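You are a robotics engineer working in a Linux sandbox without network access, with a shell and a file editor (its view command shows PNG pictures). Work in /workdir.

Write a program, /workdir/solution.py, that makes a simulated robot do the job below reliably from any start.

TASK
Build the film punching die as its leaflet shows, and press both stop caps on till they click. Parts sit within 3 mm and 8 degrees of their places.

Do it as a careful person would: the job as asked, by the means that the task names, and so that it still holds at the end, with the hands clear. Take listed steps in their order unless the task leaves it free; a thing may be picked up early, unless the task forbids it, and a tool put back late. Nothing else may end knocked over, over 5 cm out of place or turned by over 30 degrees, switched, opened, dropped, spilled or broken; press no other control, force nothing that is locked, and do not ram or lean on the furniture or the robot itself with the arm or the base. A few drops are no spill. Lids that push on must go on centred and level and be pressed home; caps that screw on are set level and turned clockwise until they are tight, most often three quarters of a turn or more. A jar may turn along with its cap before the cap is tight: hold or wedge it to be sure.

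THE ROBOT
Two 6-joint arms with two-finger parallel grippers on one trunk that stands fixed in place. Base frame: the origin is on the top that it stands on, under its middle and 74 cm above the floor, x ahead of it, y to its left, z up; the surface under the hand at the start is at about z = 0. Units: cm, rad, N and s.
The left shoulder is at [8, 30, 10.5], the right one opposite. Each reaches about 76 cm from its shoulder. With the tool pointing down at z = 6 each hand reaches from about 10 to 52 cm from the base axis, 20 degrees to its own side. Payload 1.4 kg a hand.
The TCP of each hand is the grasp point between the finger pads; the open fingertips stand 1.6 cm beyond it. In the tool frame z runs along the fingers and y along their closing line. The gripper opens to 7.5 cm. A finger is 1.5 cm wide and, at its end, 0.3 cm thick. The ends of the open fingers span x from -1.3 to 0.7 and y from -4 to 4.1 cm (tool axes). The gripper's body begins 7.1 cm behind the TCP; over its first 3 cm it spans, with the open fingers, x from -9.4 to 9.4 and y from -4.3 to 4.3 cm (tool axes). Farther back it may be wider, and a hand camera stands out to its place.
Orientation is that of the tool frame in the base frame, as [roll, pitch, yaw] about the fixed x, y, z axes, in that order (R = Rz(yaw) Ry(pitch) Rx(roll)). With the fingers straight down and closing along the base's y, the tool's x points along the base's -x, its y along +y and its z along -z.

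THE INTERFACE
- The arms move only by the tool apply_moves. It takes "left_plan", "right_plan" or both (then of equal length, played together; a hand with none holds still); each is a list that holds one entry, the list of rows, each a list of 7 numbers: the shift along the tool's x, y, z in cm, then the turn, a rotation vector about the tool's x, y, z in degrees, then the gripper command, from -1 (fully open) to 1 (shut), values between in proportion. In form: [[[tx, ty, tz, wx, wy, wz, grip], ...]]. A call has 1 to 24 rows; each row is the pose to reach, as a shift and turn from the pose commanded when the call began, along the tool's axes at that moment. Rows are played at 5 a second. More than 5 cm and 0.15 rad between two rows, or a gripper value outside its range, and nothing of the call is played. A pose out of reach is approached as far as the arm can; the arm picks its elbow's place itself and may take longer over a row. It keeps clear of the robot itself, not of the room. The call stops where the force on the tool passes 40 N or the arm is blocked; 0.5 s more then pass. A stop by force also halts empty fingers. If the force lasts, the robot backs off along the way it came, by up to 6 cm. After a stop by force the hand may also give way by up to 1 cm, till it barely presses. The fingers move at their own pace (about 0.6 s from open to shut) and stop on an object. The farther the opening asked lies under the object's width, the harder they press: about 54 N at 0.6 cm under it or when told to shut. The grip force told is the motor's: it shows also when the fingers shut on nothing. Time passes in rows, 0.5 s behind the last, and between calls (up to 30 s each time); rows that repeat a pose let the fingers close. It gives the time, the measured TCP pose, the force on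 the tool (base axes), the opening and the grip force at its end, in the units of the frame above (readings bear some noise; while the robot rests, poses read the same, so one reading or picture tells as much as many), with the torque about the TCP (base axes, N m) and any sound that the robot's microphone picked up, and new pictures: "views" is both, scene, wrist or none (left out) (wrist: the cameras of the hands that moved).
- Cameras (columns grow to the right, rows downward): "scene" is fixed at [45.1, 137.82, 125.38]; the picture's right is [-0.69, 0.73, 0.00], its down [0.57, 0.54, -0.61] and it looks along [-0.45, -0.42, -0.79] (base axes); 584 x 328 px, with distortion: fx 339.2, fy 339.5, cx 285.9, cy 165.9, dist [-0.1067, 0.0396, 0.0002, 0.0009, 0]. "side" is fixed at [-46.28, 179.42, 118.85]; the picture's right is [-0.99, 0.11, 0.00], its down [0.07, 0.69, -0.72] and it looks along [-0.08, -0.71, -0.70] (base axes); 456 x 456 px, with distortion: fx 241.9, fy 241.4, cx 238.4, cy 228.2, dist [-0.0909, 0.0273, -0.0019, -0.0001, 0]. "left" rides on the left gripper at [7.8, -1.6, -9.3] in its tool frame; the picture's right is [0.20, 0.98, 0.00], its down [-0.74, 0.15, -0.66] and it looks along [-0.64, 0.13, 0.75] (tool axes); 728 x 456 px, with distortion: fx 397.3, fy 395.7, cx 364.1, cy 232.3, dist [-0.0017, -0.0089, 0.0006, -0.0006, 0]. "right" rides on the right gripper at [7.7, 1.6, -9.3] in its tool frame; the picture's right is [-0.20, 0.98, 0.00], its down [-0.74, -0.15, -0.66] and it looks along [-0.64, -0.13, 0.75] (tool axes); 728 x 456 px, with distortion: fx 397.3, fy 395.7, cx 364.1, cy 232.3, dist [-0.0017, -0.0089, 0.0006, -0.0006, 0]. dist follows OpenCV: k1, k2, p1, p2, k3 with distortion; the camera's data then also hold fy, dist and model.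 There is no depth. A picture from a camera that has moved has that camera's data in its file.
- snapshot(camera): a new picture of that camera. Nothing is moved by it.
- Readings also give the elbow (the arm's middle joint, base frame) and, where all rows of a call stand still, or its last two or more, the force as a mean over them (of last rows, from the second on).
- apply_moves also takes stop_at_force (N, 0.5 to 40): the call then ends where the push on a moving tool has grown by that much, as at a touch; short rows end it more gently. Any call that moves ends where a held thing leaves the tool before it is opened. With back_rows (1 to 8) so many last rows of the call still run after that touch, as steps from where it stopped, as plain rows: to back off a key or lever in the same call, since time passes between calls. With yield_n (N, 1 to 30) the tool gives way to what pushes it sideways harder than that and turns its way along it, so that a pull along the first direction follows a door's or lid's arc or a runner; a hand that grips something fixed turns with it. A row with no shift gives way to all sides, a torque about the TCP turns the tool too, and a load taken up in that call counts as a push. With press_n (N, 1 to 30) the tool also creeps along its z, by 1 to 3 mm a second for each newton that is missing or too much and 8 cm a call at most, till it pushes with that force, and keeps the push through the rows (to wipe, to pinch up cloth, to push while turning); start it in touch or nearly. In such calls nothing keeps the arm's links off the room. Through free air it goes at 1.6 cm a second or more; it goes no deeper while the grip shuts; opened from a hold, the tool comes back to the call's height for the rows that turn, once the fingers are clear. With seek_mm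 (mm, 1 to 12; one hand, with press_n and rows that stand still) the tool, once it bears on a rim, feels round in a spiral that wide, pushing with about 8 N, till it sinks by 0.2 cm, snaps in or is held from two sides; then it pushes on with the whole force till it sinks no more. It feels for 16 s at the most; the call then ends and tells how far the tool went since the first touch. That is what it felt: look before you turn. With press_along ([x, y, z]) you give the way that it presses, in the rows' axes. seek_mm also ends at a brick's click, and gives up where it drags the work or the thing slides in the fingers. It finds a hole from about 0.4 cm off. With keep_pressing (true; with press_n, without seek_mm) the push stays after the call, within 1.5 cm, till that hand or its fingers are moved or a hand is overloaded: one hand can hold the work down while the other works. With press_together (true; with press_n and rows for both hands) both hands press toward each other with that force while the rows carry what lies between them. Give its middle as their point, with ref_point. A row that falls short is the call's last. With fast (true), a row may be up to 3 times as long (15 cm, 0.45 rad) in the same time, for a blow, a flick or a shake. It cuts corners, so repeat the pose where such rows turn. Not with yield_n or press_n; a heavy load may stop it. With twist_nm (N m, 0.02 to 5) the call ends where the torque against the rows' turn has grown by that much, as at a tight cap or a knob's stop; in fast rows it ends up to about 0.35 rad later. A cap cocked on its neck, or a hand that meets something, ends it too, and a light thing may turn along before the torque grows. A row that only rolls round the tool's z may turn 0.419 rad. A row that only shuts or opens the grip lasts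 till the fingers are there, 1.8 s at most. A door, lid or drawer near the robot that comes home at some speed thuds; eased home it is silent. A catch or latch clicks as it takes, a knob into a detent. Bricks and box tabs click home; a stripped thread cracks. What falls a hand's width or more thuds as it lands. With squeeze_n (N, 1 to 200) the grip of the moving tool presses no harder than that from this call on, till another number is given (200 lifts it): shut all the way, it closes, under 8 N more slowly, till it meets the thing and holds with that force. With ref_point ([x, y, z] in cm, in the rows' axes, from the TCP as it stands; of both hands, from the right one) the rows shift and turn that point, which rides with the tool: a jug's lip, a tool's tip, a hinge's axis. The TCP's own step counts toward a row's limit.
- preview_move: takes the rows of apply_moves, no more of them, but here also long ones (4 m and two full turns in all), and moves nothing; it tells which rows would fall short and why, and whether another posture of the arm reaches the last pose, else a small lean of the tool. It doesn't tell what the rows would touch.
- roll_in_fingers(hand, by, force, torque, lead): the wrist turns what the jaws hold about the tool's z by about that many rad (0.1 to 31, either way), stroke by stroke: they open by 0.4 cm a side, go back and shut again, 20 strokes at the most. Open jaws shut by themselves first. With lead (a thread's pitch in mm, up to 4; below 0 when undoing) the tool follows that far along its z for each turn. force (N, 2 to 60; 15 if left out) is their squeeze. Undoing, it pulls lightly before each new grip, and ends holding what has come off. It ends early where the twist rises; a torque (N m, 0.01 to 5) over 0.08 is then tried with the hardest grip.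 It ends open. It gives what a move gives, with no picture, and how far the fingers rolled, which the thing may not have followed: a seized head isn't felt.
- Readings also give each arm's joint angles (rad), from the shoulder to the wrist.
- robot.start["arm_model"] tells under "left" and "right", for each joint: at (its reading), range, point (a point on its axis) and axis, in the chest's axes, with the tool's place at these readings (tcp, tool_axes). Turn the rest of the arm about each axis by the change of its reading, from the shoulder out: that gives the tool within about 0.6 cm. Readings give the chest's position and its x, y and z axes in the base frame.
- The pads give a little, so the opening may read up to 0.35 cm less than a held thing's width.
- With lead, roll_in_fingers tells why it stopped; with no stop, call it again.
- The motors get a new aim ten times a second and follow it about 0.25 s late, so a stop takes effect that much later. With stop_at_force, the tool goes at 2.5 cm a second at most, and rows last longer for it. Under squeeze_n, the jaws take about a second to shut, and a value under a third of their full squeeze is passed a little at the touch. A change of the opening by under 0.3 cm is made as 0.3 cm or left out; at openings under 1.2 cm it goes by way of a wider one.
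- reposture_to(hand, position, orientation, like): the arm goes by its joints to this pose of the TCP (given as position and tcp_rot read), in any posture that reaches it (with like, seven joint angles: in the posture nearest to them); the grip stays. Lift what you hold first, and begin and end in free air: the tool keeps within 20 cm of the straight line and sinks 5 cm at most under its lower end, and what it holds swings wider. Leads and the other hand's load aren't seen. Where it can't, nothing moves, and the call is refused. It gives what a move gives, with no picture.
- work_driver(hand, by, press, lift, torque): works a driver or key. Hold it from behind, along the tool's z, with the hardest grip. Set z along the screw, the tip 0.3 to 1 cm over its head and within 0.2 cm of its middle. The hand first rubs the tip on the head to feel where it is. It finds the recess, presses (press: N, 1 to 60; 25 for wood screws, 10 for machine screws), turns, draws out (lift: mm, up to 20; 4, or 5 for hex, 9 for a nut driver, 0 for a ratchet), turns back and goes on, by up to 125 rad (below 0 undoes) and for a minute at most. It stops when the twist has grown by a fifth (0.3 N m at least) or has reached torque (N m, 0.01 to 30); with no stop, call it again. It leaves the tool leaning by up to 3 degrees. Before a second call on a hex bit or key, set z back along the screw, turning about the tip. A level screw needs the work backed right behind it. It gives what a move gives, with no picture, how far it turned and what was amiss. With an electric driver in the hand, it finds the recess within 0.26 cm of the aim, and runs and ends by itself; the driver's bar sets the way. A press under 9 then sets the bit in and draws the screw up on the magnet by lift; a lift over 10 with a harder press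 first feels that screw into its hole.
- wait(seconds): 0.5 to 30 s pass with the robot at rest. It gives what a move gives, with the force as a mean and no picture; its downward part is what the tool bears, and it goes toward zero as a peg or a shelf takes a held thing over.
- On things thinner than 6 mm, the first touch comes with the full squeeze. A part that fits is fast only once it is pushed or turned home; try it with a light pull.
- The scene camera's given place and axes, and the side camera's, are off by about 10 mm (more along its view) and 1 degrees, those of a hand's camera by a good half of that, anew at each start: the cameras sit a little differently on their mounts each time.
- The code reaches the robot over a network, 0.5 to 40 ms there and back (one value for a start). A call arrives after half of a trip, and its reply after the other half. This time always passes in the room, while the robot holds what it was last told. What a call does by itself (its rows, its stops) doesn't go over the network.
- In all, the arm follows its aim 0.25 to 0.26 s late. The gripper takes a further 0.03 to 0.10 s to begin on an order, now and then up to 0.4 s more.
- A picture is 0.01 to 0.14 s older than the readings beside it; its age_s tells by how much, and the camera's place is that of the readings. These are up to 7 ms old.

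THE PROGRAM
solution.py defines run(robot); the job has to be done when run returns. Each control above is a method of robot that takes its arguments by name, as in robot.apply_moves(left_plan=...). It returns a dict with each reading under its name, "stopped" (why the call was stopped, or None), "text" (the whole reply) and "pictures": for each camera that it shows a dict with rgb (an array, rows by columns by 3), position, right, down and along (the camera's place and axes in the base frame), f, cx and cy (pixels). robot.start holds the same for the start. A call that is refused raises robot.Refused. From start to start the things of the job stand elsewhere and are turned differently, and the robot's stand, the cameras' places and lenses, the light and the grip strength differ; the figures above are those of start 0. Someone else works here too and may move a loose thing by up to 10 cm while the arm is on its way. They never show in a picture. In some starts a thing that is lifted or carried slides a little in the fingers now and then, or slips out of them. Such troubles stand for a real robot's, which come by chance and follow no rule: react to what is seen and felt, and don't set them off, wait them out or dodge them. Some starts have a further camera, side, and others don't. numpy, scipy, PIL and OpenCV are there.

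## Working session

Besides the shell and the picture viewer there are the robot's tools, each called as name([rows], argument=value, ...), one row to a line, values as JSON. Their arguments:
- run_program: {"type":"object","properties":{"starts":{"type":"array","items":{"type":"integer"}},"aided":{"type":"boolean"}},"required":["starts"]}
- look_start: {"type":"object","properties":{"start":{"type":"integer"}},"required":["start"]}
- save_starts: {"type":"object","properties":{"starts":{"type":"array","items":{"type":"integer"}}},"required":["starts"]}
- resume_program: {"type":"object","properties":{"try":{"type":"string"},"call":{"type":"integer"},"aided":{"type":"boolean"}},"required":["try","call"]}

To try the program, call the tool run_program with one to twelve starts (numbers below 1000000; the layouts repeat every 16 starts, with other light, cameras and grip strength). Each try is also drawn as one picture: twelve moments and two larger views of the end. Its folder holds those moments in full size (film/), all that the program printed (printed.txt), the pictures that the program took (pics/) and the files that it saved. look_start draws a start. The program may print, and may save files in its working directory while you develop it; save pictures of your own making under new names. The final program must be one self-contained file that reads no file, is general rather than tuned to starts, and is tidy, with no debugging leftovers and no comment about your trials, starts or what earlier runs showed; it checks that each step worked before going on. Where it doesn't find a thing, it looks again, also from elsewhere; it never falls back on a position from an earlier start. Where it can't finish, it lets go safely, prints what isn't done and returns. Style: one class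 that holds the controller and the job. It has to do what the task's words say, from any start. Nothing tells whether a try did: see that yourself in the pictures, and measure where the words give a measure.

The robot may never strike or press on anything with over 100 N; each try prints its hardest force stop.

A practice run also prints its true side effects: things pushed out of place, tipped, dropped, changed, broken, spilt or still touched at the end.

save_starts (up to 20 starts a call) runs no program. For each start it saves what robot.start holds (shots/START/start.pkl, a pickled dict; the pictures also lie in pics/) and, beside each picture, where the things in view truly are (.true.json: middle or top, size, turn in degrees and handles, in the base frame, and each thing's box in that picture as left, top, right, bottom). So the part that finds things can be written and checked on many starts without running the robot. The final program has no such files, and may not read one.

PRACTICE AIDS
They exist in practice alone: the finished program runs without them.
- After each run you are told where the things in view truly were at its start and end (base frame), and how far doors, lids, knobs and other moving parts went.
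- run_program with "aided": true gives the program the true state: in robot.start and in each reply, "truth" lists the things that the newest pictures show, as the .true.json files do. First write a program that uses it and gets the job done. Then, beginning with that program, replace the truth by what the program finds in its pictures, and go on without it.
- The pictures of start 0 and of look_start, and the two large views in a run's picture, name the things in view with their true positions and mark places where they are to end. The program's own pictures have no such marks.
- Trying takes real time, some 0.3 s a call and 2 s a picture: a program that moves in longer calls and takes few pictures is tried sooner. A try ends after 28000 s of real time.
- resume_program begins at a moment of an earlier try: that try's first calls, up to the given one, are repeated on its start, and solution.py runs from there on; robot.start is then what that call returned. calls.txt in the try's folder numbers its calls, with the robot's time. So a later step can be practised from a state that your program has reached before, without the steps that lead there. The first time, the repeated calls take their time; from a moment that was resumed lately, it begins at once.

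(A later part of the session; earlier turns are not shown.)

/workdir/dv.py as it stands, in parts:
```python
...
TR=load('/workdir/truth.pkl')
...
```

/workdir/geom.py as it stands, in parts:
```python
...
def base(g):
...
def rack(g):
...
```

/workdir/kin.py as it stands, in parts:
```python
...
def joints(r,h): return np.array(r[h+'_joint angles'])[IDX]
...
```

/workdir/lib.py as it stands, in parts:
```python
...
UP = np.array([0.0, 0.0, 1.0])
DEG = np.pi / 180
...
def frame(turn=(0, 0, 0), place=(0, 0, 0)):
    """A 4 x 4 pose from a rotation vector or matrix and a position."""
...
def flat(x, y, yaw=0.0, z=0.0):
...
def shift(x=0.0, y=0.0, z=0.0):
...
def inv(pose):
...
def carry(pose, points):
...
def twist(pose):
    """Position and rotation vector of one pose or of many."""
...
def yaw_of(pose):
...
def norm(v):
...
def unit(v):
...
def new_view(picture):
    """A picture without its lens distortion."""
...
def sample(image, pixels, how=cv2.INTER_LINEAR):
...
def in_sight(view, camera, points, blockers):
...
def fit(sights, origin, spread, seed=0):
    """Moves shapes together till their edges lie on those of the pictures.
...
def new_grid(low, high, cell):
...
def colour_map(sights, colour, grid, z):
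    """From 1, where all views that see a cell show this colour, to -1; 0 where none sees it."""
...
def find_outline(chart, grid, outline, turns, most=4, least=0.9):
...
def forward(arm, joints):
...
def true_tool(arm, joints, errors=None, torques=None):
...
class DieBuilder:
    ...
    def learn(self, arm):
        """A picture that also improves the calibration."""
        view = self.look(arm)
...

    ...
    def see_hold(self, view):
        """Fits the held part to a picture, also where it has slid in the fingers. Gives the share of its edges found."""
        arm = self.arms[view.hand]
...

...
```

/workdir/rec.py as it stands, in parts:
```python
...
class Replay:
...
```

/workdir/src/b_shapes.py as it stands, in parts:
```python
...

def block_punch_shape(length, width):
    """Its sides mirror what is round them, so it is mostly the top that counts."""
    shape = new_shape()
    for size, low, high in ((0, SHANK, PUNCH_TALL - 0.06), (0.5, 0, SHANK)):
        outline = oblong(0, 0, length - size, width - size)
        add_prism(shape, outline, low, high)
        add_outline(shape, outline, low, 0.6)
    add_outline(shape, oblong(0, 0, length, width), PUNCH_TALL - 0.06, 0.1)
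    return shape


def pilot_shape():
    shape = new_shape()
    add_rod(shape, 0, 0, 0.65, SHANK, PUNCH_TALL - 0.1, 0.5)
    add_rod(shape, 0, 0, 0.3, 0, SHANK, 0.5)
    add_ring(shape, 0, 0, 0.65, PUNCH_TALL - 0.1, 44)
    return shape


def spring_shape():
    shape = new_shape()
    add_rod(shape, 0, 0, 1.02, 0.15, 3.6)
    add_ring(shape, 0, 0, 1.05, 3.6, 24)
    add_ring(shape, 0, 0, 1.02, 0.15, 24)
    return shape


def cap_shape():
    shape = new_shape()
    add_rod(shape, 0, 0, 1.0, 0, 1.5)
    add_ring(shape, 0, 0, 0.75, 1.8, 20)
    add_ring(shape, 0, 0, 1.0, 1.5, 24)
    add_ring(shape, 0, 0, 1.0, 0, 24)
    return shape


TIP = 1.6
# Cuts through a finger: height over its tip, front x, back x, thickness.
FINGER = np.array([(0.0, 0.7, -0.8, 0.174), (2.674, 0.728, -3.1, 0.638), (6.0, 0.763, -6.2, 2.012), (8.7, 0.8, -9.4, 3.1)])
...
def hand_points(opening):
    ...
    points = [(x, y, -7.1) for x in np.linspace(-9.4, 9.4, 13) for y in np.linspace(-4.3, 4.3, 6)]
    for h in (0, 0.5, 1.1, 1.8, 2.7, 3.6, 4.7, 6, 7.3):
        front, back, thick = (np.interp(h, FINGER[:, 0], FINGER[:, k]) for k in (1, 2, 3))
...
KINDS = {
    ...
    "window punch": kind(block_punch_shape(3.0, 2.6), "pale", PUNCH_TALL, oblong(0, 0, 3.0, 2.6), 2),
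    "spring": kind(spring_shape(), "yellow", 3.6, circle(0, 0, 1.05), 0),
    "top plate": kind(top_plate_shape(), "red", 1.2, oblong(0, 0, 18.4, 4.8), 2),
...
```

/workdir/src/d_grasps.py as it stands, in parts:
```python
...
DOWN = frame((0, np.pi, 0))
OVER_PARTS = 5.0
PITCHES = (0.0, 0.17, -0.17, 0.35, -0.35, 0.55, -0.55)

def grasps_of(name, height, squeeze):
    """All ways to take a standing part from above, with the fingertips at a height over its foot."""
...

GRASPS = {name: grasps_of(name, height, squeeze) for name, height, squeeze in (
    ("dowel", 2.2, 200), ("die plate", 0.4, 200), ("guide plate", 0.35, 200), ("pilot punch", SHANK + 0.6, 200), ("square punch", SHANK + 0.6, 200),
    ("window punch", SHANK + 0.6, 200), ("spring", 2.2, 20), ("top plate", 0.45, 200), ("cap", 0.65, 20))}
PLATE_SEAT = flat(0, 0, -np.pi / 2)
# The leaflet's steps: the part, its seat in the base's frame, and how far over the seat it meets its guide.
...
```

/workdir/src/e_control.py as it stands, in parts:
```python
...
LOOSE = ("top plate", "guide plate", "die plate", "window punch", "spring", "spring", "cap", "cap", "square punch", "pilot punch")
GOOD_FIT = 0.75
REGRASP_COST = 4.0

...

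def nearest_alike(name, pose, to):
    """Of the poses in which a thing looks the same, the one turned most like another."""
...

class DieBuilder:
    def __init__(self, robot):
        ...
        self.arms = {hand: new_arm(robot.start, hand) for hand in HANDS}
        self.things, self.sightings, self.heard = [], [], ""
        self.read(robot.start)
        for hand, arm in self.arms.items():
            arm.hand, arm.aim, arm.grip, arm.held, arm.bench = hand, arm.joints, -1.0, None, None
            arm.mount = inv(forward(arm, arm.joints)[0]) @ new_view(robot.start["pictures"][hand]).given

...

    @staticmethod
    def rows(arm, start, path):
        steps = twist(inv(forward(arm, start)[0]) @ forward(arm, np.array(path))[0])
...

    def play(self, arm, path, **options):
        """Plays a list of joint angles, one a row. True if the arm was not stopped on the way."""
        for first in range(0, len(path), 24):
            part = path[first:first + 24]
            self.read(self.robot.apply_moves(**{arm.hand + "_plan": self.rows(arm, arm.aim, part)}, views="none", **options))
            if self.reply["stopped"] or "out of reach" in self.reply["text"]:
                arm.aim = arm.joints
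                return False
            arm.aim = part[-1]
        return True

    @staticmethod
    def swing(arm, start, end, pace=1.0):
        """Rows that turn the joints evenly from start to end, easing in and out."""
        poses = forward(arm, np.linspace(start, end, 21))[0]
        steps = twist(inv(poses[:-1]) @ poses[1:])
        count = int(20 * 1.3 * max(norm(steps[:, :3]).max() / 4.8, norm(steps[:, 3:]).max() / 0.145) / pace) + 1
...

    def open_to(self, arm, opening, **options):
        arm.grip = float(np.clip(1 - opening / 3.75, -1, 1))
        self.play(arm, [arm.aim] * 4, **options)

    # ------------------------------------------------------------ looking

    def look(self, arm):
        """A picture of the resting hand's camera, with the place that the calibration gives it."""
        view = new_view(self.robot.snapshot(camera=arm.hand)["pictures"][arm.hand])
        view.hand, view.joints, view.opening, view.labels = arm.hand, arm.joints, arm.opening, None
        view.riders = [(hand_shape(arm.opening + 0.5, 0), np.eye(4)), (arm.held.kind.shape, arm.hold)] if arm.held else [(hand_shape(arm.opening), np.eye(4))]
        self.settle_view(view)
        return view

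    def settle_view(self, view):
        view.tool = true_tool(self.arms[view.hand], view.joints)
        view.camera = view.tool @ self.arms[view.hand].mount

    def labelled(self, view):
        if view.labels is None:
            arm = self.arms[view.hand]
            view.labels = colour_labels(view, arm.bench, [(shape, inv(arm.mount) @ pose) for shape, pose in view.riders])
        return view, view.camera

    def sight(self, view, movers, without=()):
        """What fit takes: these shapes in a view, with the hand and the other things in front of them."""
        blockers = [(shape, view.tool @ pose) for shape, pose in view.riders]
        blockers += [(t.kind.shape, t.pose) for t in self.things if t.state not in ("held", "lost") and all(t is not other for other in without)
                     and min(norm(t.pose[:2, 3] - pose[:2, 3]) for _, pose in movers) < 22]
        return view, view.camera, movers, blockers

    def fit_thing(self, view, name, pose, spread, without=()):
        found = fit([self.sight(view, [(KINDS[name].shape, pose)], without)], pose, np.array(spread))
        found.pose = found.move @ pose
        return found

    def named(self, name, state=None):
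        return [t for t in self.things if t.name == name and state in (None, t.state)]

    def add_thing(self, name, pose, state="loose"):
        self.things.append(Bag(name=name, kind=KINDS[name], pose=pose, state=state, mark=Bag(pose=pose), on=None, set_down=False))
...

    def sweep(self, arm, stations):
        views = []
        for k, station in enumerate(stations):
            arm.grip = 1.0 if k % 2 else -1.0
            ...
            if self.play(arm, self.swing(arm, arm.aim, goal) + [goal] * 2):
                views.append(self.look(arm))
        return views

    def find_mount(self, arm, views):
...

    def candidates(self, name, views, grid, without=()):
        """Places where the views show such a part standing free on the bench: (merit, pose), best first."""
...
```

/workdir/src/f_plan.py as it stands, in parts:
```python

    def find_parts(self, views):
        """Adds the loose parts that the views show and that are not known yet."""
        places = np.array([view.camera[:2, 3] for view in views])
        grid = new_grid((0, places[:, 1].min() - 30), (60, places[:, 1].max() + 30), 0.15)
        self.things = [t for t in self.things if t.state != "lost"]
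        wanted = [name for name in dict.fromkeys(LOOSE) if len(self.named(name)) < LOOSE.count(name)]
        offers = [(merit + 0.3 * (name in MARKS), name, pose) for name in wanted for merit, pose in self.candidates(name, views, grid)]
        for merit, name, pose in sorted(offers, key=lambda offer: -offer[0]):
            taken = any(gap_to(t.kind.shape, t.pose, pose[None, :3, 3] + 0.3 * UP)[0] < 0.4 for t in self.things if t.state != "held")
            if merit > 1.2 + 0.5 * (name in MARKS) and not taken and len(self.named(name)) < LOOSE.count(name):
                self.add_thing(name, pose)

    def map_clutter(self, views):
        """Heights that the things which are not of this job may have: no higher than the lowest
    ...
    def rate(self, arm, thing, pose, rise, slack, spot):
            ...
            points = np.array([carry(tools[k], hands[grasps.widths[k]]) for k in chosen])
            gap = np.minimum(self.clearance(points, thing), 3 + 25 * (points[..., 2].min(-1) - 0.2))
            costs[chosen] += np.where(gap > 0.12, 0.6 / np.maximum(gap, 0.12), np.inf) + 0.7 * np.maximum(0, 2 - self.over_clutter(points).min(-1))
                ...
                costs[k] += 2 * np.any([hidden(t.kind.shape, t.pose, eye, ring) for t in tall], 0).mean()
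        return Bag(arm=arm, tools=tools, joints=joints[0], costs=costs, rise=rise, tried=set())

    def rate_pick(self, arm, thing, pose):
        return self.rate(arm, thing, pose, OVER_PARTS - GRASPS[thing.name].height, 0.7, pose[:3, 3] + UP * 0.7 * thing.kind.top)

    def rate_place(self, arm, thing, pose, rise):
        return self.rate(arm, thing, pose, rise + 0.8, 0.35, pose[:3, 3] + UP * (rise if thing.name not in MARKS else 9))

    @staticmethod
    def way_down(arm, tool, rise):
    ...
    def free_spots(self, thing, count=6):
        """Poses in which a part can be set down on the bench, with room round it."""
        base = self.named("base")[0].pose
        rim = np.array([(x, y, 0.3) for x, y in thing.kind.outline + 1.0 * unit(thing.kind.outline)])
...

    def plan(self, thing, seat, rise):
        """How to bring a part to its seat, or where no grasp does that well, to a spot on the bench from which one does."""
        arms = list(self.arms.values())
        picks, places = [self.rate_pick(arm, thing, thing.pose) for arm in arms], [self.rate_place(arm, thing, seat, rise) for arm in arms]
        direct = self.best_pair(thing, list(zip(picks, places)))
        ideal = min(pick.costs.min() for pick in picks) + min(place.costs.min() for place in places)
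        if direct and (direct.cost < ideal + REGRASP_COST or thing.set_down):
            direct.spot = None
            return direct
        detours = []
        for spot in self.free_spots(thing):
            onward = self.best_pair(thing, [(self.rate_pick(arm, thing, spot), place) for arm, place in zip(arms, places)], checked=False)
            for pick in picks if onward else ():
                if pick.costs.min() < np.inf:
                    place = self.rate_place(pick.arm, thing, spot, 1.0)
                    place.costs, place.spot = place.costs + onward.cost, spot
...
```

View /workdir/v/a.png

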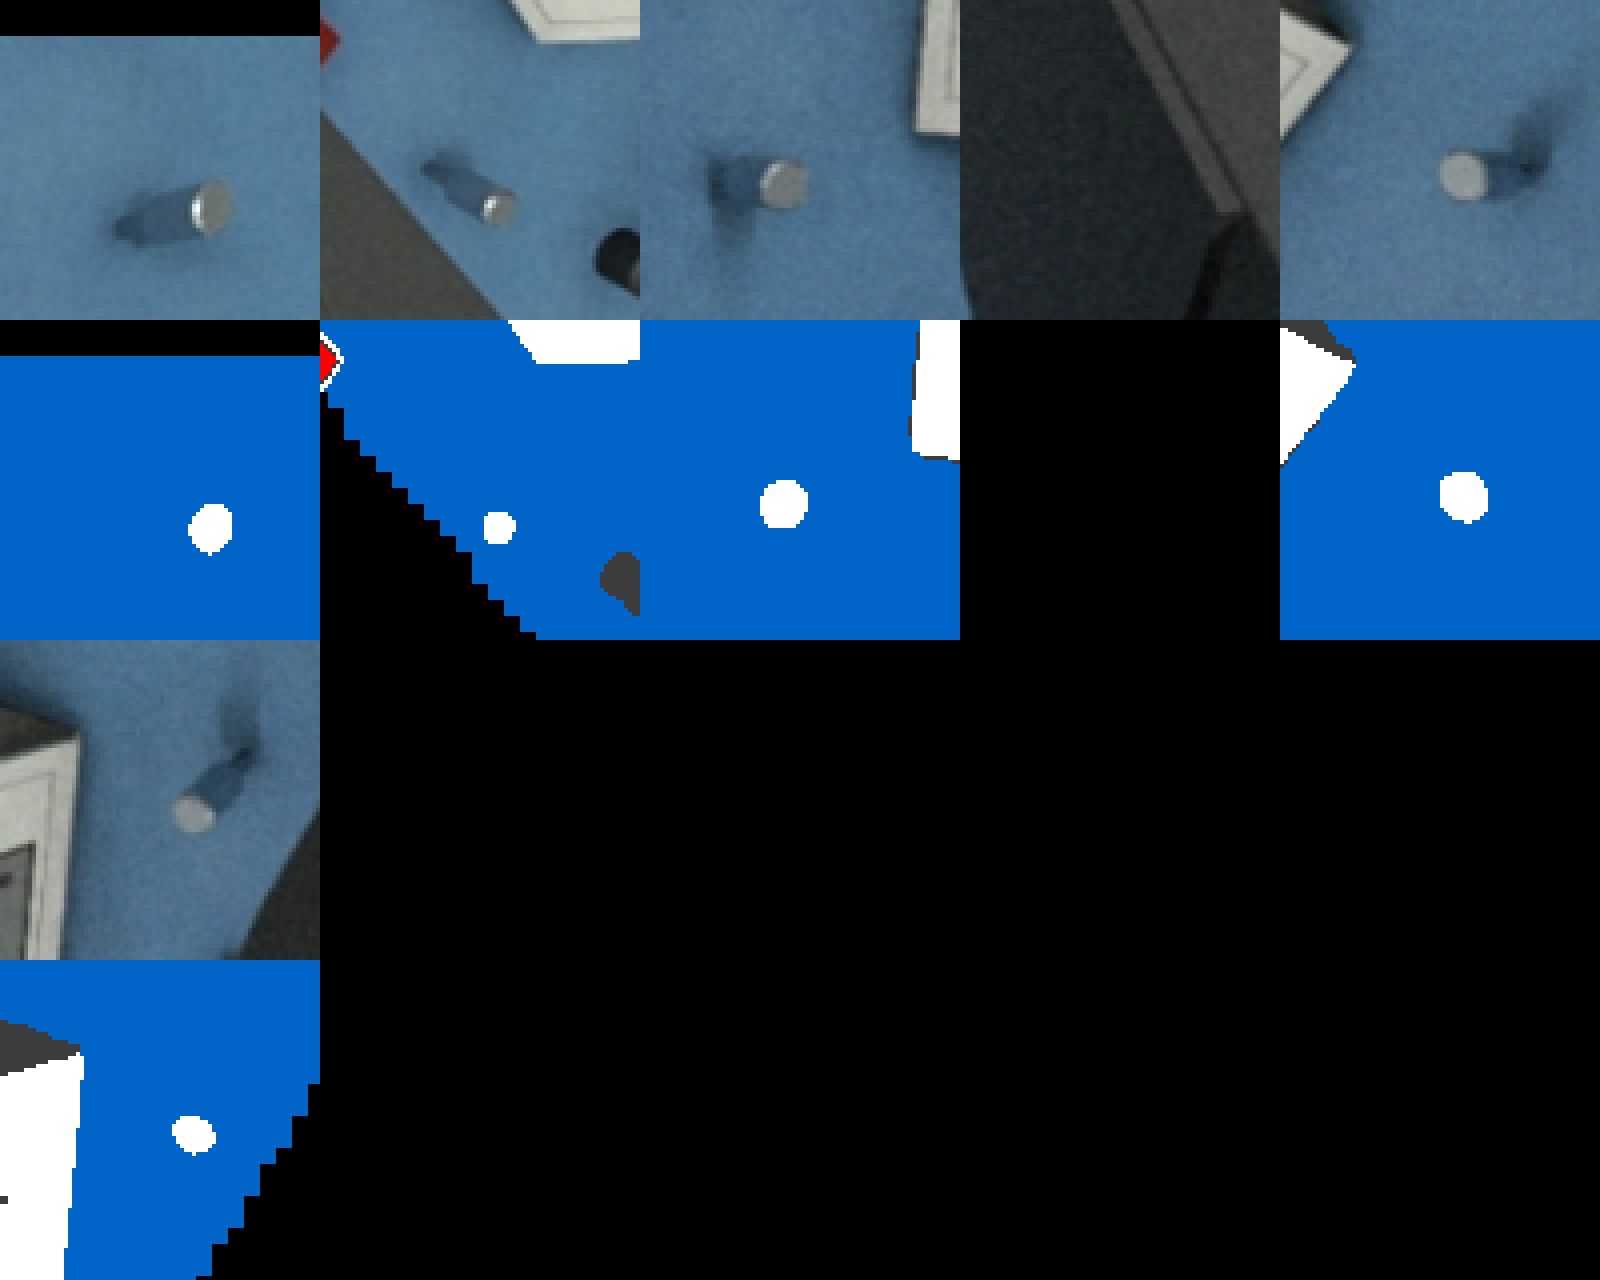

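```bash
cd /workdir; cp -r src src_old1; cat > ed.py <<'E'
import re
def sub(f,a,b,n=1):
    p='/workdir/src/'+f;s=open(p).read();assert s.count(a)>=1,(f,a);assert n==0 or s.count(a)==n,(f,a,s.count(a));open(p,'w').write(s.replace(a,b))
def fn(f,name,new):
    """replace a whole function or method"""
    p='/workdir/src/'+f;s=open(p).read()
    m=re.search(r'^( *)def '+name+r'\(.*?(?=\n+\1(def |@|# ---)|\n\n+[^ \n]|\n*\Z)',s,re.S|re.M);assert m,(f,name)
    a=m.start()
    if not new.strip():
        open(p,'w').write(s[:a].rstrip('\n')+s[m.end():]);return
    open(p,'w').write(s[:a]+new.strip('\n')+s[m.end():])
E
cat > t.py <<'E'
from ed import *
fn('b_shapes.py','block_punch_shape','''
def block_punch_shape(length, width):
    """Its sides mirror what is round them, so it is mostly the top that counts."""
    shape = new_shape()
    for inset, low, high in ((0, SHANK, PUNCH_TALL), (0.48, 0, SHANK)):
        outline = oblong(0, 0, length - inset, width - inset)
        add_prism(shape, outline, low, high)
        add_outline(shape, outline, low, 0.3 if inset else 0.6)
    add_outline(shape, oblong(0, 0, length - 0.02, width - 0.02), PUNCH_TALL, 0.1)
    return shape
''')
fn('b_shapes.py','pilot_shape','''
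def pilot_shape():
    shape = new_shape()
    add_rod(shape, 0, 0, 0.64, SHANK, PUNCH_TALL - 0.08, 0.5)
    add_rod(shape, 0, 0, 0.28, 0, SHANK, 0.5)
    add_ring(shape, 0, 0, 0.64, PUNCH_TALL - 0.08, 44)
    add_ring(shape, 0, 0, 0.28, 0, 12)
    return shape
''')
fn('b_shapes.py','spring_shape','''
def spring_shape():
    shape = new_shape()
    add_rod(shape, 0, 0, 1.05, 0.2, 3.5)
    add_ring(shape, 0, 0, 0.68, 3.6)
    add_ring(shape, 0, 0, 1.07, 3.5, 24)
    add_ring(shape, 0, 0, 1.05, 0.2, 24)
    return shape
''')
fn('b_shapes.py','cap_shape','''
def cap_shape():
    shape = new_shape()
    add_rod(shape, 0, 0, 1.0, 0, 1.47)
    add_prism(shape, circle(0, 0, 0.7), 1.47, 1.8)
    add_ring(shape, 0, 0, 0.7, 1.8, 12)
    add_ring(shape, 0, 0, 0.99, 1.47, 24)
    add_ring(shape, 0, 0, 0.99, 0, 32)
    return shape
''')
sub('b_shapes.py','TIP = 1.6\n','# Where the fingertips are seen to end, and where they touch.\nTIP, TOUCH = 1.6, 2.0\n')
sub('b_shapes.py','for h in (0, 0.5, 1.1,','for h in (TIP - TOUCH, 0, 0.5, 1.1,')
sub('b_shapes.py','"yellow", 3.6,','"yellow", 3.7,')
fn('d_grasps.py','grasps_of','''
def grasps_of(name, height, squeeze, push):
    """All ways to take a standing part from above, with the fingertips at a height over its foot."""
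    kind = KINDS[name]
    size = np.ptp(kind.outline, axis=0)
    long = size[0] > 7
    yaws = np.arange(0, 360, 180 if long else 90 if kind.turns else 15) * DEG
    ways = np.array([(yaw, pitch, slide) for yaw in yaws for pitch in PITCHES for slide in ((0, -2.5, 2.5) if long else (0,))])
    poses = np.array([flat(0, 0, yaw, height + 0.75 * abs(np.sin(pitch))) @ shift(slide - 0.6 * np.tan(pitch))
                      @ frame((0, -pitch, 0)) @ DOWN @ shift(z=-TOUCH) for yaw, pitch, slide in ways])
    apart = (ways[:, None, 0] - ways[:, 0]) * kind.turns / (2 * np.pi)
    alike = (np.abs(ways[:, None, 1:] - ways[:, 1:]).max(-1) < 1e-6) & (np.abs(apart - np.rint(apart)) < 1e-6)
    return Bag(poses=poses, widths=np.where(np.abs(np.sin(ways[:, 0])) > 0.9, *size), costs=3 * np.abs(ways[:, 1]) + 0.4 * np.abs(ways[:, 2]),
               alike=alike, height=height, squeeze=squeeze, push=push)
''')
s=open('src/d_grasps.py').read();a=s.index('GRASPS = ');b=s.index('PLATE_SEAT =')
s=s[:a]+'''# For each part: the height of the fingertips over its foot, the squeeze, and the push that takes it home.
GRASPS = {name: grasps_of(name, *how) for name, *how in (
    ("dowel", RACK_TOP + 0.25, 200, 30), ("die plate", 0.15, 200, 12), ("guide plate", 0.15, 200, 12),
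    ("pilot punch", SHANK + 0.35, 200, 12), ("square punch", SHANK + 0.35, 200, 12), ("window punch", SHANK + 0.35, 200, 12),
    ("spring", 1.8, 20, 8), ("top plate", 0.15, 200, 8), ("cap", 0.3, 25, 30))}
'''+s[b:].replace('7.2','7.3')
open('src/d_grasps.py','w').write(s)
sub('d_grasps.py','OVER_PARTS = 5.0','OVER_PARTS = 4.7')

sub('e_control.py','''class DieBuilder:''','''class Setback(Exception):
    """Something went amiss that a new attempt may mend."""


class DieBuilder:''')
sub('e_control.py','self.things, self.sightings, self.heard = [], [], ""','self.things, self.sightings, self.heard, self.base = [], [], "", None\n        self.random = np.random.default_rng(0)')
sub('e_control.py','arm.hand, arm.aim, arm.grip, arm.held, arm.bench = hand, arm.joints, -1.0, None, None','arm.hand, arm.aim, arm.grip, arm.held, arm.bench, arm.stations = hand, arm.joints, -1.0, None, None, []')
fn('e_control.py','play','''
    def play(self, arm, path, **options):
        """Plays a list of joint angles, one a row. True if the arm was not stopped on the way."""
        for first in range(0, len(path), 24):
            part = path[first:first + 24]
            self.read(self.robot.apply_moves(**{arm.hand + "_plan": self.rows(arm, arm.aim, part)}, views="none", **options))
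            stopped = self.reply["stopped"] or "out of reach" in self.reply["text"]
            arm.aim = arm.joints if stopped else part[-1]
            if arm.held and arm.opening < arm.width - 0.4:
                thing, arm.held = arm.held, None
                thing.state, thing.pose = "lost", self.tool(arm) @ arm.hold
                raise Setback(f"the {thing.name} slipped out of the fingers")
            if stopped:
                return False
        return True
''')
fn('e_control.py','open_to','''
    def open_to(self, arm, opening, **options):
        arm.grip = grip_for(opening)
        self.play(arm, [arm.aim] * 4, **options)

    def tool(self, arm):
        return true_tool(arm, arm.joints)

    def move(self, arm, tool, step=1.0, **options):
        """Moves straight to a tool pose, allowing for how far the arm now rests from its aim."""
        aim = np.clip(arm.aim + joints_for(arm, tool, arm.joints)[0] - arm.joints, arm.low + 0.005, arm.high - 0.005)
        return self.play(arm, self.line(arm, arm.aim, aim, step) + [aim], **options)

    def settle(self, arm, tool, within=0.08, tries=3):
        """Moves warily to a tool pose and corrects till the readings agree with it."""
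        for _ in range(tries):
            self.move(arm, tool, 0.5, stop_at_force=15)
            off = twist(inv(self.tool(arm)) @ tool)
            if norm(off[:3]) < within and norm(off[3:]) < within / 8:
                break

    def press(self, arm, tool, force):
        """Pushes down to a tool pose, and beyond if it can, with a force. The joints' friction may pass for a
        touch, so it pushes again till the hand gets no further. True if it was stopped."""
        deep = shift(z=-1 - force / 5) @ tool
        for _ in range(5):
            before = self.tool(arm)[2, 3]
            if self.move(arm, deep, max(0.2, (before - deep[2, 3]) / 21), stop_at_force=force):
                return False
            if before - self.tool(arm)[2, 3] < 0.12:
                break
        return True

    def lift(self, arm, rise):
        """Takes any pressure off and rises straight up."""
        tool = shift(z=rise) @ self.tool(arm)
        aim = np.clip(joints_for(arm, shift(z=0.4) @ tool, arm.joints)[0], arm.low + 0.005, arm.high - 0.005)
        if self.play(arm, [arm.joints] + self.line(arm, arm.joints, aim, 0.6) + [aim]) and self.tool(arm)[2, 3] < tool[2, 3] - 0.2:
            self.move(arm, tool, 0.6)

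    def make_way(self, arm):
        for other in self.arms.values():
            if other is not arm and abs(other.aim[0]) > 0.05:
                self.play(other, self.swing(other, other.aim, HOME))

    def come_down(self, arm, tool, rise):
        """From the travel posture to a rise over a tool pose."""
        self.make_way(arm)
        travel, overhead, _, _ = self.way_down(arm, tool, rise)
        if not (self.play(arm, self.swing(arm, arm.aim, travel) + self.swing(arm, travel, overhead, 0.7) + [overhead])
                and self.move(arm, shift(z=rise) @ tool)):
            raise Setback("the arm was stopped on its way")

    def go_up(self, arm, rise=0.0):
        """Straight up by a rise, and on to the travel posture."""
        if self.tool(arm)[2, 3] > 22:
            return
        travel, overhead, _, _ = self.way_down(arm, self.tool(arm), rise)
        if rise:
            self.lift(arm, rise)
        self.play(arm, self.line(arm, arm.aim, overhead) + self.swing(arm, overhead, travel, 0.7))
''')
sub('e_control.py','''def nearest_alike(''','''def grip_for(opening):
    return float(np.clip(1 - opening / 3.75, -1, 1))


def nearest_alike(''')
sub('e_control.py','''                views.append(self.look(arm))
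        return views''','''                views.append(self.look(arm))
                arm.stations += [station] * (station not in arm.stations)
        return views''')
sub('e_control.py','''    def sweep(self, arm, stations):
        views = []''','''    def sweep(self, arm, stations):
        self.make_way(arm)
        views = []''')
fn('e_control.py','candidates','''
    def candidates(self, name, views):
        """Places where the views show such a part standing free on the bench: (merit, pose)."""
        kind, sights, spotted, out = KINDS[name], [self.labelled(view) for view in views], [], []
        for view, camera in sights:
            grid = new_grid((0, camera[1, 3] - 33), (62, camera[1, 3] + 33), 0.3 if name in MARKS else 0.15)
            chart = colour_map([(view, camera)], kind.colour, grid, kind.top)
            spotted += [Bag(view=view, score=score, pose=flat(*place)) for score, *place in find_outline(chart, grid, kind.outline, kind.turns, 6)]
        while spotted:
            best = max(spotted, key=lambda spot: spot.score)
            near = [norm(spot.pose[:2, 3] - best.pose[:2, 3]) < 1.5 for spot in spotted]
            group, spotted = ([spot for spot, close in zip(spotted, near) if close == side] for side in (True, False))
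            top = carry(best.pose, [(0, 0, kind.top)])
            watchers = sum(in_sight(view, camera, top, self.sight(view, [(kind.shape, best.pose)])[3])[0]
                           and abs(top[0, 1] - camera[1, 3]) < 31 for view, camera in sights)
            support = sum(spot.score for spot in group) / max(watchers, len(group))
            grid = new_grid(top[0, :2] - 14, top[0, :2] + 14, 0.4)
            around = carry(best.pose, np.c_[kind.outline + 1.5 * unit(kind.outline), np.zeros(len(kind.outline))])[None, :, :2]
            if support < 0.6 or sample(colour_map(sights, "bench", grid, 0.5), (around - grid.low) / grid.cell).mean() < -0.3:
                continue
            for flip in (0, np.pi)[:1 + (kind.turns == 1)]:
                like = best.pose @ flat(0, 0, flip)
                starts = [spot.pose @ flat(0, 0, np.pi * (kind.turns == 1 and (inv(like) @ spot.pose)[0, 0] < 0)) for spot in group]
                fits = [self.fit_thing(spot.view, name, start, (0.2, 0.2, 0.3, 0.004, 0.004, 0.08 if kind.turns else 1e-3))
                        for spot, start in zip(group, starts)]
                weights = [1e-6 + found.count * found.share ** 4 for found in fits]
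                clearest = fits[np.argmax(weights)].pose
                place = np.average([found.pose[:2, 3] for found in fits], 0, weights)
                share = np.average([found.share for found in fits], weights=[1 + found.count for found in fits])
                out.append((support / 2 + share, flat(*place, yaw_of(clearest))))
        return out
''')
fn('f_plan.py','find_parts','''
    def find_parts(self, views):
        """Adds the loose parts that the views show and that are not known yet."""
        def known(name):
            return len(self.named(name)) - len(self.named(name, "lost"))

        wanted = [name for name in dict.fromkeys(LOOSE) if known(name) < LOOSE.count(name)]
        offers = [(merit + 0.3 * (name in MARKS), name, pose) for name in wanted for merit, pose in self.candidates(name, views)]
        for merit, name, pose in sorted(offers, key=lambda offer: -offer[0]):
            free = self.clearance(pose[None, :3, 3] + 0.3 * UP, None) > 0.4
            if merit > 1.2 + 0.5 * (name in MARKS) and free and known(name) < LOOSE.count(name):
                self.add_thing(name, pose)
''')
sub('f_plan.py','gap = np.minimum(self.clearance(points, thing), 3 + 25 * (points[..., 2].min(-1) - 0.2))','gap = self.clearance(points, thing)')
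fn('f_plan.py','rate_pick','''
    def rate_pick(self, arm, thing, pose):
        """The fingers first feel for what the part stands on, so they need room down there."""
        floor = RACK_TOP if thing.on else 0.0
        lowest = shift(z=floor + 0.15 - GRASPS[thing.name].height) @ pose
        return self.rate(arm, thing, lowest, OVER_PARTS - floor, 0.7, pose[:3, 3] + UP * 0.7 * thing.kind.top)
''')
sub('f_plan.py','base = self.named("base")[0].pose','base = self.base.pose')
sub('f_plan.py','''        return Bag(arm=arm, tools=tools,''','''        costs += self.whim * self.random.random(len(costs))
        return Bag(arm=arm, tools=tools,''')
sub('e_control.py','self.random = np.random.default_rng(0)','self.random, self.whim = np.random.default_rng(0), 0.0')
E
python3 t.py
cat > src/g_job.py <<'E'

    # ------------------------------------------------------------ following the parts by sight

    def learn(self, arm):
        """A picture that also improves the calibration."""
        view = self.look(arm)
        self.measure_marks(view, 1.7)
        self.recalibrate()
        self.settle_view(view)
        return view

    def sharpen(self, view, thing, spread):
        """Fits a standing thing, or what it stands on, anew to a picture. False if it is not there.
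        A small part does not show how far away it is, so it keeps its height."""
        seen = thing.on or thing
        group = [t for t in self.things if t is seen or t.on is seen]
        movers = [t for t in group if t is seen or t.name in MARKS]
        large = seen.name in MARKS
        tilt = 0.04 * spread if large else 0.002
        turn = spread / (2 + norm(seen.kind.outline).max()) if seen.kind.turns else 1e-4
        found = fit([self.sight(view, [(t.kind.shape, t.pose) for t in movers], movers)], seen.pose,
                    np.array([spread, spread, spread if large or spread > 0.1 else 0.02, tilt, tilt, turn]))
        if found.share < FAIR_FIT:
            return False
        height = seen.pose[2, 3]
        for moved in group:
            moved.pose = found.move @ moved.pose
        if not large:
            self.slide_to(view, seen, height)
        return True

    @staticmethod
    def slide_to(view, thing, height):
        """Shifts a thing along the line of sight to a height."""
        ray = carry(thing.pose, UP * thing.kind.top) - view.camera[:3, 3]
        thing.pose = shift(*ray * (height - thing.pose[2, 3]) / ray[2]) @ thing.pose

    def see_hold(self, view):
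        """Fits the held part to a picture, also where it has slid in the fingers."""
        arm = self.arms[view.hand]
        shape, pads = arm.held.kind.shape, UP * (TOUCH - 0.8)
        ray = pads - arm.mount[:3, 3]
        along = frame((0, np.arctan2(ray[0], ray[2]), 0), pads)
        sights = [(view, arm.mount, [(shape, arm.taken)], view.riders[:1])]
        depth = 0.05 if arm.held.name in MARKS else 0.01
        best = near = fit(sights, along, np.array([0.06, 0.05, depth, 0.002, 0.002, 0.002]))
        for slide, swing in ((0.3, 0.04), (0.8, 0.2)):
            if best.share < 0.85:
                found = fit(sights, along, np.array([slide, 0.05, slide / 2, 0.002, swing, 0.002]))
                best = found if found.share > best.share + 0.12 else best
        if best.share > FAIR_FIT:
            arm.hold = best.move @ arm.taken
            arm.taken = arm.taken if best is near else arm.hold
            view.riders[1] = (shape, arm.hold)

    def offset(self, view, goal, spread=0.1):
        """How far a picture shows the held part from a goal on the base."""
        self.see_hold(view)
        if not self.sharpen(view, self.base, spread):
            self.sharpen(view, self.base, 0.5)
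        return twist(inv(self.base.pose @ goal) @ view.tool @ self.arms[view.hand].hold)[:3]

    def height_over_seat(self, arm, thing):
        """How far over its seat a picture shows a part that has been let go; None if it is not in its guide."""
        view = self.look(arm)
        thing.state, thing.on = "placed", None
        self.sharpen(view, self.base, 0.2)
        thing.pose = self.base.pose @ thing.seat
        tilt = 0.02 if thing.name in MARKS else 0.003
        found = self.fit_thing(view, thing.name, thing.pose, (0.03, 0.03, 0.4, tilt, tilt, 0.01), [thing])
        if found.share < FAIR_FIT:
            thing.state = "lost"
            return None
        thing.state, thing.on = "seated", self.base
        return found.x[2]

    # ------------------------------------------------------------ picking up and setting down

    def pick(self, thing, plan):
        arm, grasps = plan.arm, GRASPS[thing.name]
        grasp, width, floor = grasps.poses[plan.grasp], grasps.widths[plan.grasp], RACK_TOP if thing.on else 0.0

        def tips_at(height):
            return thing.pose @ shift(z=height - grasps.height) @ grasp

        def follow(view, spread):
            if not self.sharpen(view, thing, spread) and not self.sharpen(view, thing, 0.6):
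                thing.state = "lost"
                raise Setback(f"the {thing.name} is not where it was seen")
            return view

        arm.grip = grip_for(width + 1.6)
        self.come_down(arm, tips_at(floor + 0.15), plan.pick.rise)
        follow(self.learn(arm), 0.6)
        self.settle(arm, tips_at(thing.kind.top + 0.5), 0.15, 2)
        view = follow(self.look(arm), 0.2)
        self.settle(arm, tips_at(floor + 1.0), 0.15, 2)
        self.press(arm, tips_at(floor), 6)
        error = self.tool(arm)[2, 3] - tips_at(floor)[2, 3]
        if abs(error) > 1.0:
            raise Setback(f"the fingers do not get down beside the {thing.name}")
        if (thing.on or thing).name not in MARKS:
            self.slide_to(view, thing, thing.pose[2, 3] + error)
            error = 0.0
        self.lift(arm, grasps.height - floor)
        self.settle(arm, tips_at(grasps.height + error))
        follow(self.look(arm), 0.1)
        off = twist(inv(self.tool(arm)) @ thing.pose @ grasp)
        self.open_to(arm, 0, squeeze_n=grasps.squeeze)
        if not -0.45 < arm.opening - width < 0.15:
            self.open_to(arm, width + 1.6)
            thing.state = "lost"
            raise Setback(f"the fingers did not get hold of the {thing.name}")
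        # The pads square a part up and centre it; only its place and pitch between them stay as they were.
        arm.hold = arm.taken = frame((0, off[4], 0), (off[0], 0, off[2])) @ inv(grasp)
        arm.held, arm.grasp, arm.width = thing, plan.grasp, arm.opening
        thing.state, thing.on = "held", None
        self.lift(arm, plan.pick.rise)
        self.see_hold(self.look(arm))
        self.go_up(arm)

    def let_go(self, arm):
        thing, arm.held = arm.held, None
        thing.state, thing.pose = "lost", self.tool(arm) @ arm.hold
        self.open_to(arm, GRASPS[thing.name].widths[arm.grasp] + 0.7)
        return thing

    def held_as(self, plan, pose):
        """The pose that the held part has when it is laid at a pose with the planned grasp."""
        poses = GRASPS[plan.arm.held.name].poses
        return pose @ poses[plan.regrasp] @ inv(poses[plan.grasp])

    def set_down(self, plan):
        """Stands the held part on the bench, at the planned spot."""
        arm, goal = plan.arm, self.held_as(plan, plan.place.spot)
        self.come_down(arm, goal @ inv(arm.hold), OVER_PARTS)
        self.see_hold(self.learn(arm))
        self.settle(arm, shift(z=1.0) @ goal @ inv(arm.hold))
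        self.press(arm, goal @ inv(arm.hold), 5)
        thing = self.let_go(arm)
        thing.pose = flat(*thing.pose[:2, 3], yaw_of(thing.pose))
        thing.mark, thing.set_down = Bag(pose=thing.pose), True
        self.lift(arm, OVER_PARTS - GRASPS[thing.name].height)
        if self.sharpen(self.look(arm), thing, 0.4):
            thing.state = "loose"
        self.go_up(arm)

    # ------------------------------------------------------------ seating

    def enter(self, arm, goal, rise):
        """Brings the held part into its guide. Each time that it lands on the rim tells something about
        the error of the pictures, most of which lies along the line of sight; the next try allows for it."""
        def tool_at(error, height):
            return self.base.pose @ goal @ shift(*error + UP * height) @ inv(arm.hold)

        self.come_down(arm, tool_at(np.zeros(3), 0), rise + 1.2)
        self.offset(self.learn(arm), goal, 0.3)
        ray = unit(carry(inv(arm.hold), arm.mount[:3, 3]))
        errors = self.random.normal(0, 0.06, (800, 3)) + self.random.normal(0, 0.12, (800, 1)) * ray
        errors[:200] *= 2.5
        errors = np.vstack([errors, -errors]) * (0.5 if arm.held.name in MARKS else 1)
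        weights, alike = np.ones(len(errors)), caught(errors[:, None] - errors)
        for _ in range(TAPS):
            error = np.average(errors, 0, weights * alike[(alike @ weights).argmax()])
            for height in (0.6, 0.3, 0.3):
                self.settle(arm, tool_at(error, rise + height), 0.05)
                off = self.offset(self.look(arm), goal) - error
                if norm(off[:2]) < 0.08 and off[2] < rise + 0.45:
                    break
            self.press(arm, tool_at(error, rise - 0.3), 10)
            off = self.offset(self.look(arm), goal)
            if off[2] - error[2] < rise - 0.6:
                if norm((off - error)[:2]) < 0.6:
                    return
                self.lift(arm, rise - off[2])
            below = rise - (off - errors)[:, 2]
            weights *= (1 - 0.8 * caught(off - errors)) * (0.05 + np.exp(-np.square(np.maximum(0, np.abs(below - 0.15) - 0.2) / 0.15)))
            self.lift(arm, 0.4)
        raise Setback(f"the {arm.held.name} does not go in")

    def seat(self, plan, seat, rise):
        arm, thing, grasps = plan.arm, plan.arm.held, GRASPS[plan.arm.held.name]
        goal, self.heard = self.held_as(plan, seat), ""
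        self.enter(arm, goal, rise)
        home = self.base.pose @ goal @ inv(arm.hold)
        if self.tool(arm)[2, 3] > home[2, 3] + 1.5:
            self.move(arm, shift(z=0.7) @ home, 0.4, stop_at_force=15)
        self.press(arm, home, grasps.push)
        self.let_go(arm)
        thing.seat = seat
        self.lift(arm, max(thing.kind.top + 0.6 - grasps.height, 1.5))
        height = self.height_over_seat(arm, thing)
        self.go_up(arm, rise)
        if height is None:
            raise Setback(f"the {thing.name} is not on its seat")
        return height

    # ------------------------------------------------------------ the job

    def take_stock(self):
        views = self.survey()
        if not self.named("base") or not self.named("rack"):
            raise Setback("the die's base or the dowel rack is nowhere to be seen")
        self.base, rack = self.named("base")[0], self.named("rack")[0]
        for x, y in RACK_DOWELS:
            self.add_thing("dowel", rack.pose @ shift(x, y)).on = rack
        self.find_parts(views)
        self.map_clutter(views)

    def search(self, name, effort):
        """Looks for a part: first from the stations that best see where it last was, then from all, shifted anew each time."""
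        stations = [(arm, station) for arm in self.arms.values() for station in arm.stations]
        lost = self.named(name, "lost")
        if lost and not effort:
            points = np.c_[np.vstack([circle(*lost[-1].pose[:2, 3], radius) for radius in (3, 8)]), np.ones(32)]

            def worth(pair):
                arm, station = pair
                tool = true_tool(arm, overhead(*station))
                seen = in_sight(arm.view, tool @ arm.mount, points, [(hand_shape(7.5), tool)])
                return (seen / norm(points - (tool @ arm.mount)[:3, 3]) ** 2).sum()

            best = sorted(map(worth, stations))[-4]
            stations = [pair for pair in stations if worth(pair) >= best]
        views = []
        for arm in self.arms.values():
            headings = [heading for _, heading in arm.stations]
            views += self.sweep(arm, [(side, float(np.clip(heading + (0, 0.25, -0.25)[effort % 3], min(headings), max(headings))))
                                      for owner, (side, heading) in stations if owner is arm], False)
        self.find_parts(views)

    def put_aside(self, arm):
        """Stands the held part on a free spot, to be taken anew."""
        thing = arm.held
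        pick = Bag(arm=arm, costs=np.where(np.arange(len(GRASPS[thing.name].poses)) == arm.grasp, 0, np.inf), tried={arm.grasp})
        plan = self.best_pair(thing, [(pick, self.rate_spot(arm, thing, spot)) for spot in self.free_spots(thing)])
        if not plan:
            raise Setback(f"there is no room to set the {thing.name} down")
        self.set_down(plan)

    def install(self, name, seat, rise):
        """Does one step of the leaflet. True once the part is seen on its seat."""
        searches = 0
        for attempt in range(ATTEMPTS):
            try:
                for arm in self.arms.values():
                    self.go_up(arm, 3.0)
                    if arm.held:
                        self.put_aside(arm)
                while not self.named(name, "loose") and searches < SEARCHES:
                    self.search(name, searches)
                    searches += 1
                if not self.named(name, "loose"):
                    print(f"The {name} is nowhere to be seen.")
                    return False
                place, self.whim = self.base.pose @ seat, 0.5 * attempt
                thing = min(self.named(name, "loose"), key=lambda t: norm(t.pose[:2, 3] - place[:2, 3]))
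                plan = self.plan(thing, place, rise)
                if not plan:
                    thing.state = "lost"
                    raise Setback(f"no grasp reaches the {name}")
                self.pick(thing, plan)
                searches = 0
                if plan.place.spot is not None:
                    self.set_down(plan)
                else:
                    self.seat(plan, seat, rise)
                    return True
            except Setback as setback:
                print(f"Trying again: {setback}.")
        return False

    def build(self):
        todo = list(STEPS)
        try:
            self.take_stock()
            while todo and self.install(*todo[0]):
                todo.pop(0)
        except (Setback, self.robot.Refused) as trouble:
            print(f"Giving up: {trouble}.")
        for arm in self.arms.values():
            self.go_up(arm, 3.0)
            self.play(arm, self.swing(arm, arm.aim, HOME))
        print("Not done: " + ", ".join(name for name, _, _ in todo) if todo else "The die is built and both caps have clicked.")


def run(robot):
    DieBuilder(robot).build()
E
cat > t.py <<'E'
from ed import *
sub('e_control.py','GOOD_FIT = 0.75\n','GOOD_FIT, FAIR_FIT = 0.75, 0.55\nATTEMPTS, SEARCHES, TAPS = 8, 3, 12\n')
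sub('e_control.py','''def nearest_alike(''','''def caught(off):
    """About how likely a guide's lead-in is to catch a part that comes down so far off its middle."""
    return np.exp(-0.5 * np.square(norm(off[..., :2]) / 0.1))


def nearest_alike(''')
fn('e_control.py','sweep','''
    def sweep(self, arm, stations, wink=True):
        """Pictures from above; to wink is to open and shut the fingers in turn."""
        views = []
        for k, station in enumerate(stations):
            self.make_way(arm)
            arm.grip, goal = -1.0 if wink and k % 2 == 0 else 1.0, overhead(*station)
            if self.play(arm, self.swing(arm, arm.aim, goal) + [goal] * 2):
                views.append(self.look(arm))
                arm.stations += [station] * wink
        return views
''')
sub('e_control.py','''            arm.mount = inv(forward(arm, arm.joints)[0]) @ new_view(robot.start["pictures"][hand]).given''','''            arm.view = new_view(robot.start["pictures"][hand])
            arm.mount = inv(forward(arm, arm.joints)[0]) @ arm.view.given''')
sub('f_plan.py','''        return Bag(arm=arm, tools=tools, joints=joints[0], costs=costs, rise=rise, tried=set())''','''        return Bag(arm=arm, tools=tools, costs=costs, rise=rise, tried=set(), spot=None)''')
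sub('f_plan.py','''    @staticmethod
    def way_down''','''    def rate_spot(self, arm, thing, spot, more=0.0):
        rated = self.rate_place(arm, thing, spot, OVER_PARTS - 0.8)
        rated.costs, rated.spot = rated.costs + more, spot
        return rated

    @staticmethod
    def way_down''')
fn('f_plan.py','plan','''
    def plan(self, thing, seat, rise):
        """How to bring a part to its seat, or where no grasp does that well, to a spot on the bench from which one does."""
        arms = list(self.arms.values())
        picks, places = [self.rate_pick(arm, thing, thing.pose) for arm in arms], [self.rate_place(arm, thing, seat, rise) for arm in arms]
        direct = self.best_pair(thing, list(zip(picks, places)))
        ideal = min(pick.costs.min() for pick in picks) + min(place.costs.min() for place in places)
        if direct and (direct.cost < ideal + REGRASP_COST or thing.set_down or thing.on):
            return direct
        detours = []
        for spot in self.free_spots(thing):
            onward = self.best_pair(thing, [(self.rate_pick(arm, thing, spot), place) for arm, place in zip(arms, places)], checked=False)
            detours += [(pick, self.rate_spot(pick.arm, thing, spot, onward.cost)) for pick in picks if onward and pick.costs.min() < np.inf]
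        return self.best_pair(thing, detours, direct.cost + REGRASP_COST / 2 if direct else np.inf) or direct
''')
E
python3 t.py; python3 build.py; python3 -c "import lib"; cat > t2.py <<'E'
from dv import *
from rec import *
for run,L in (('014_start7',7),('014_start0',0),('015_start2',2)):
    B=DieBuilder(Replay('runs/'+run));t=time.time()
    V=B.survey();B.base=B.named('base')[0];t1=time.time();c0=B.candidates
    def c(name,views):
        o=c0(name,views);print('  ',name,[(round(float(m),2),p[:2,3].round().tolist()) for m,p in sorted(o,key=lambda a:-a[0])[:5]]);return o
    B.candidates=c;B.find_parts(V);print(run,t1-t,time.time()-t1)
    for th in B.things[2:]:
        print(th.name,th.pose[:2,3],min((norm(th.pose[:2,3]-t['centre'][:2]).round(2),t['name']) for t in TR[L])[1],min(norm(th.pose[:2,3]-t['centre'][:2]).round(2) for t in TR[L]),end='; ')
    print()
E
python3 t2.py
```

```text
   window punch [(1.86, [39.0, -18.0]), (1.31, [12.0, 37.0]), (1.17, [23.0, -45.0]), (1.15, [24.0, -52.0]), (1.14, [50.0, -7.0])]
   spring [(1.55, [13.0, -2.0]), (1.44, [19.0, -12.0]), (0.77, [22.0, 18.0])]
   cap [(1.6, [13.0, -23.0]), (1.39, [49.0, -23.0]), (1.02, [24.0, -55.0])]
   square punch [(1.71, [53.0, -21.0]), (1.3, [28.0, -52.0]), (1.26, [30.0, -52.0]), (1.22, [26.0, -52.0]), (1.2, [23.0, -52.0])]
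   pilot punch [(1.69, [46.0, -14.0]), (1.27, [53.0, -21.0]), (1.03, [30.0, -54.0]), (0.99, [23.0, -55.0]), (0.86, [29.0, -15.0])]
014_start7 6.493560552597046 5.870055675506592
top plate [41.67  2.9 ] red top plate 1.15; guide plate [16.6  20.86] brass guide plate 1.1; rack [ 25.28 -20.44] steel dowel 2.4; window punch [ 39.02 -18.39] window punch 1.32; square punch [ 53.14 -20.66] square punch 1.64; pilot punch [ 45.76 -13.65] pilot punch 1.45; cap [ 13.15 -23.39] black stop cap 1.43; spring [12.9  -2.28] yellow die spring 1.25; spring [ 19.41 -12.22] yellow die spring 1.26; cap [ 49.49 -23.  ] black stop cap 1.67; 
   window punch [(1.84, [39.0, 53.0]), (1.09, [51.0, 32.0]), (1.07, [51.0, 22.0]), (1.07, [24.0, -4.0]), (1.03, [51.0, 27.0])]
   spring [(1.53, [13.0, 27.0]), (1.5, [18.0, 9.0]), (0.75, [14.0, 29.0])]
   cap [(1.5, [48.0, 13.0]), (1.41, [39.0, 11.0])]
   square punch [(1.8, [18.0, 19.0]), (1.26, [25.0, -27.0]), (1.16, [23.0, 50.0]), (1.03, [32.0, -26.0]), (1.0, [39.0, 53.0])]
   pilot punch [(1.74, [35.0, 15.0]), (1.07, [18.0, 18.0]), (0.92, [30.0, 50.0]), (0.88, [4.0, 2.0]), (0.86, [1.0, 4.0])]
014_start0 7.0228047370910645 7.292175531387329
top plate [40.06 29.82] red top plate 0.9; die plate [32.92 64.5 ] black die plate 1.38; guide plate [ 9.2  52.19] brass guide plate 1.2; window punch [39.33 53.02] window punch 1.21; square punch [17.69 18.65] square punch 0.72; pilot punch [34.69 14.71] pilot punch 0.66; spring [12.96 26.86] yellow die spring 0.74; cap [47.91 13.04] black stop cap 0.87; spring [18.41  9.12] yellow die spring 0.5; cap [38.98 11.29] black stop cap 0.71; 
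   window punch [(1.73, [37.0, 20.0]), (1.11, [24.0, -13.0]), (1.11, [51.0, 24.0]), (1.09, [51.0, 34.0]), (0.98, [29.0, 40.0])]
   spring [(1.42, [47.0, 25.0]), (1.4, [43.0, 3.0]), (0.71, [42.0, 2.0])]
   cap [(1.59, [16.0, 11.0]), (1.51, [42.0, 22.0]), (0.71, [25.0, -35.0])]
   square punch [(1.69, [14.0, 29.0]), (1.08, [32.0, -35.0]), (1.07, [9.0, 1.0]), (1.06, [25.0, -36.0]), (1.05, [29.0, 17.0])]
   pilot punch [(1.64, [9.0, 1.0]), (1.1, [14.0, 29.0]), (1.0, [30.0, 16.0]), (0.96, [32.0, -35.0]), (0.92, [32.0, -28.0])]
015_start2 7.814136743545532 6.877658843994141
top plate [37.37 34.01] red top plate 1.45; guide plate [14.28 47.01] brass guide plate 1.55; die plate [34.61 56.49] black die plate 1.99; window punch [37.49 20.32] window punch 1.23; square punch [13.84 28.66] square punch 1.12; pilot punch [8.78 1.35] pilot punch 0.63; cap [15.99 10.74] black stop cap 0.7; cap [42.06 21.51] black stop cap 1.24; spring [47.37 24.55] yellow die spring 1.48; spring [43.13  3.22] yellow die spring 1.12; 
```

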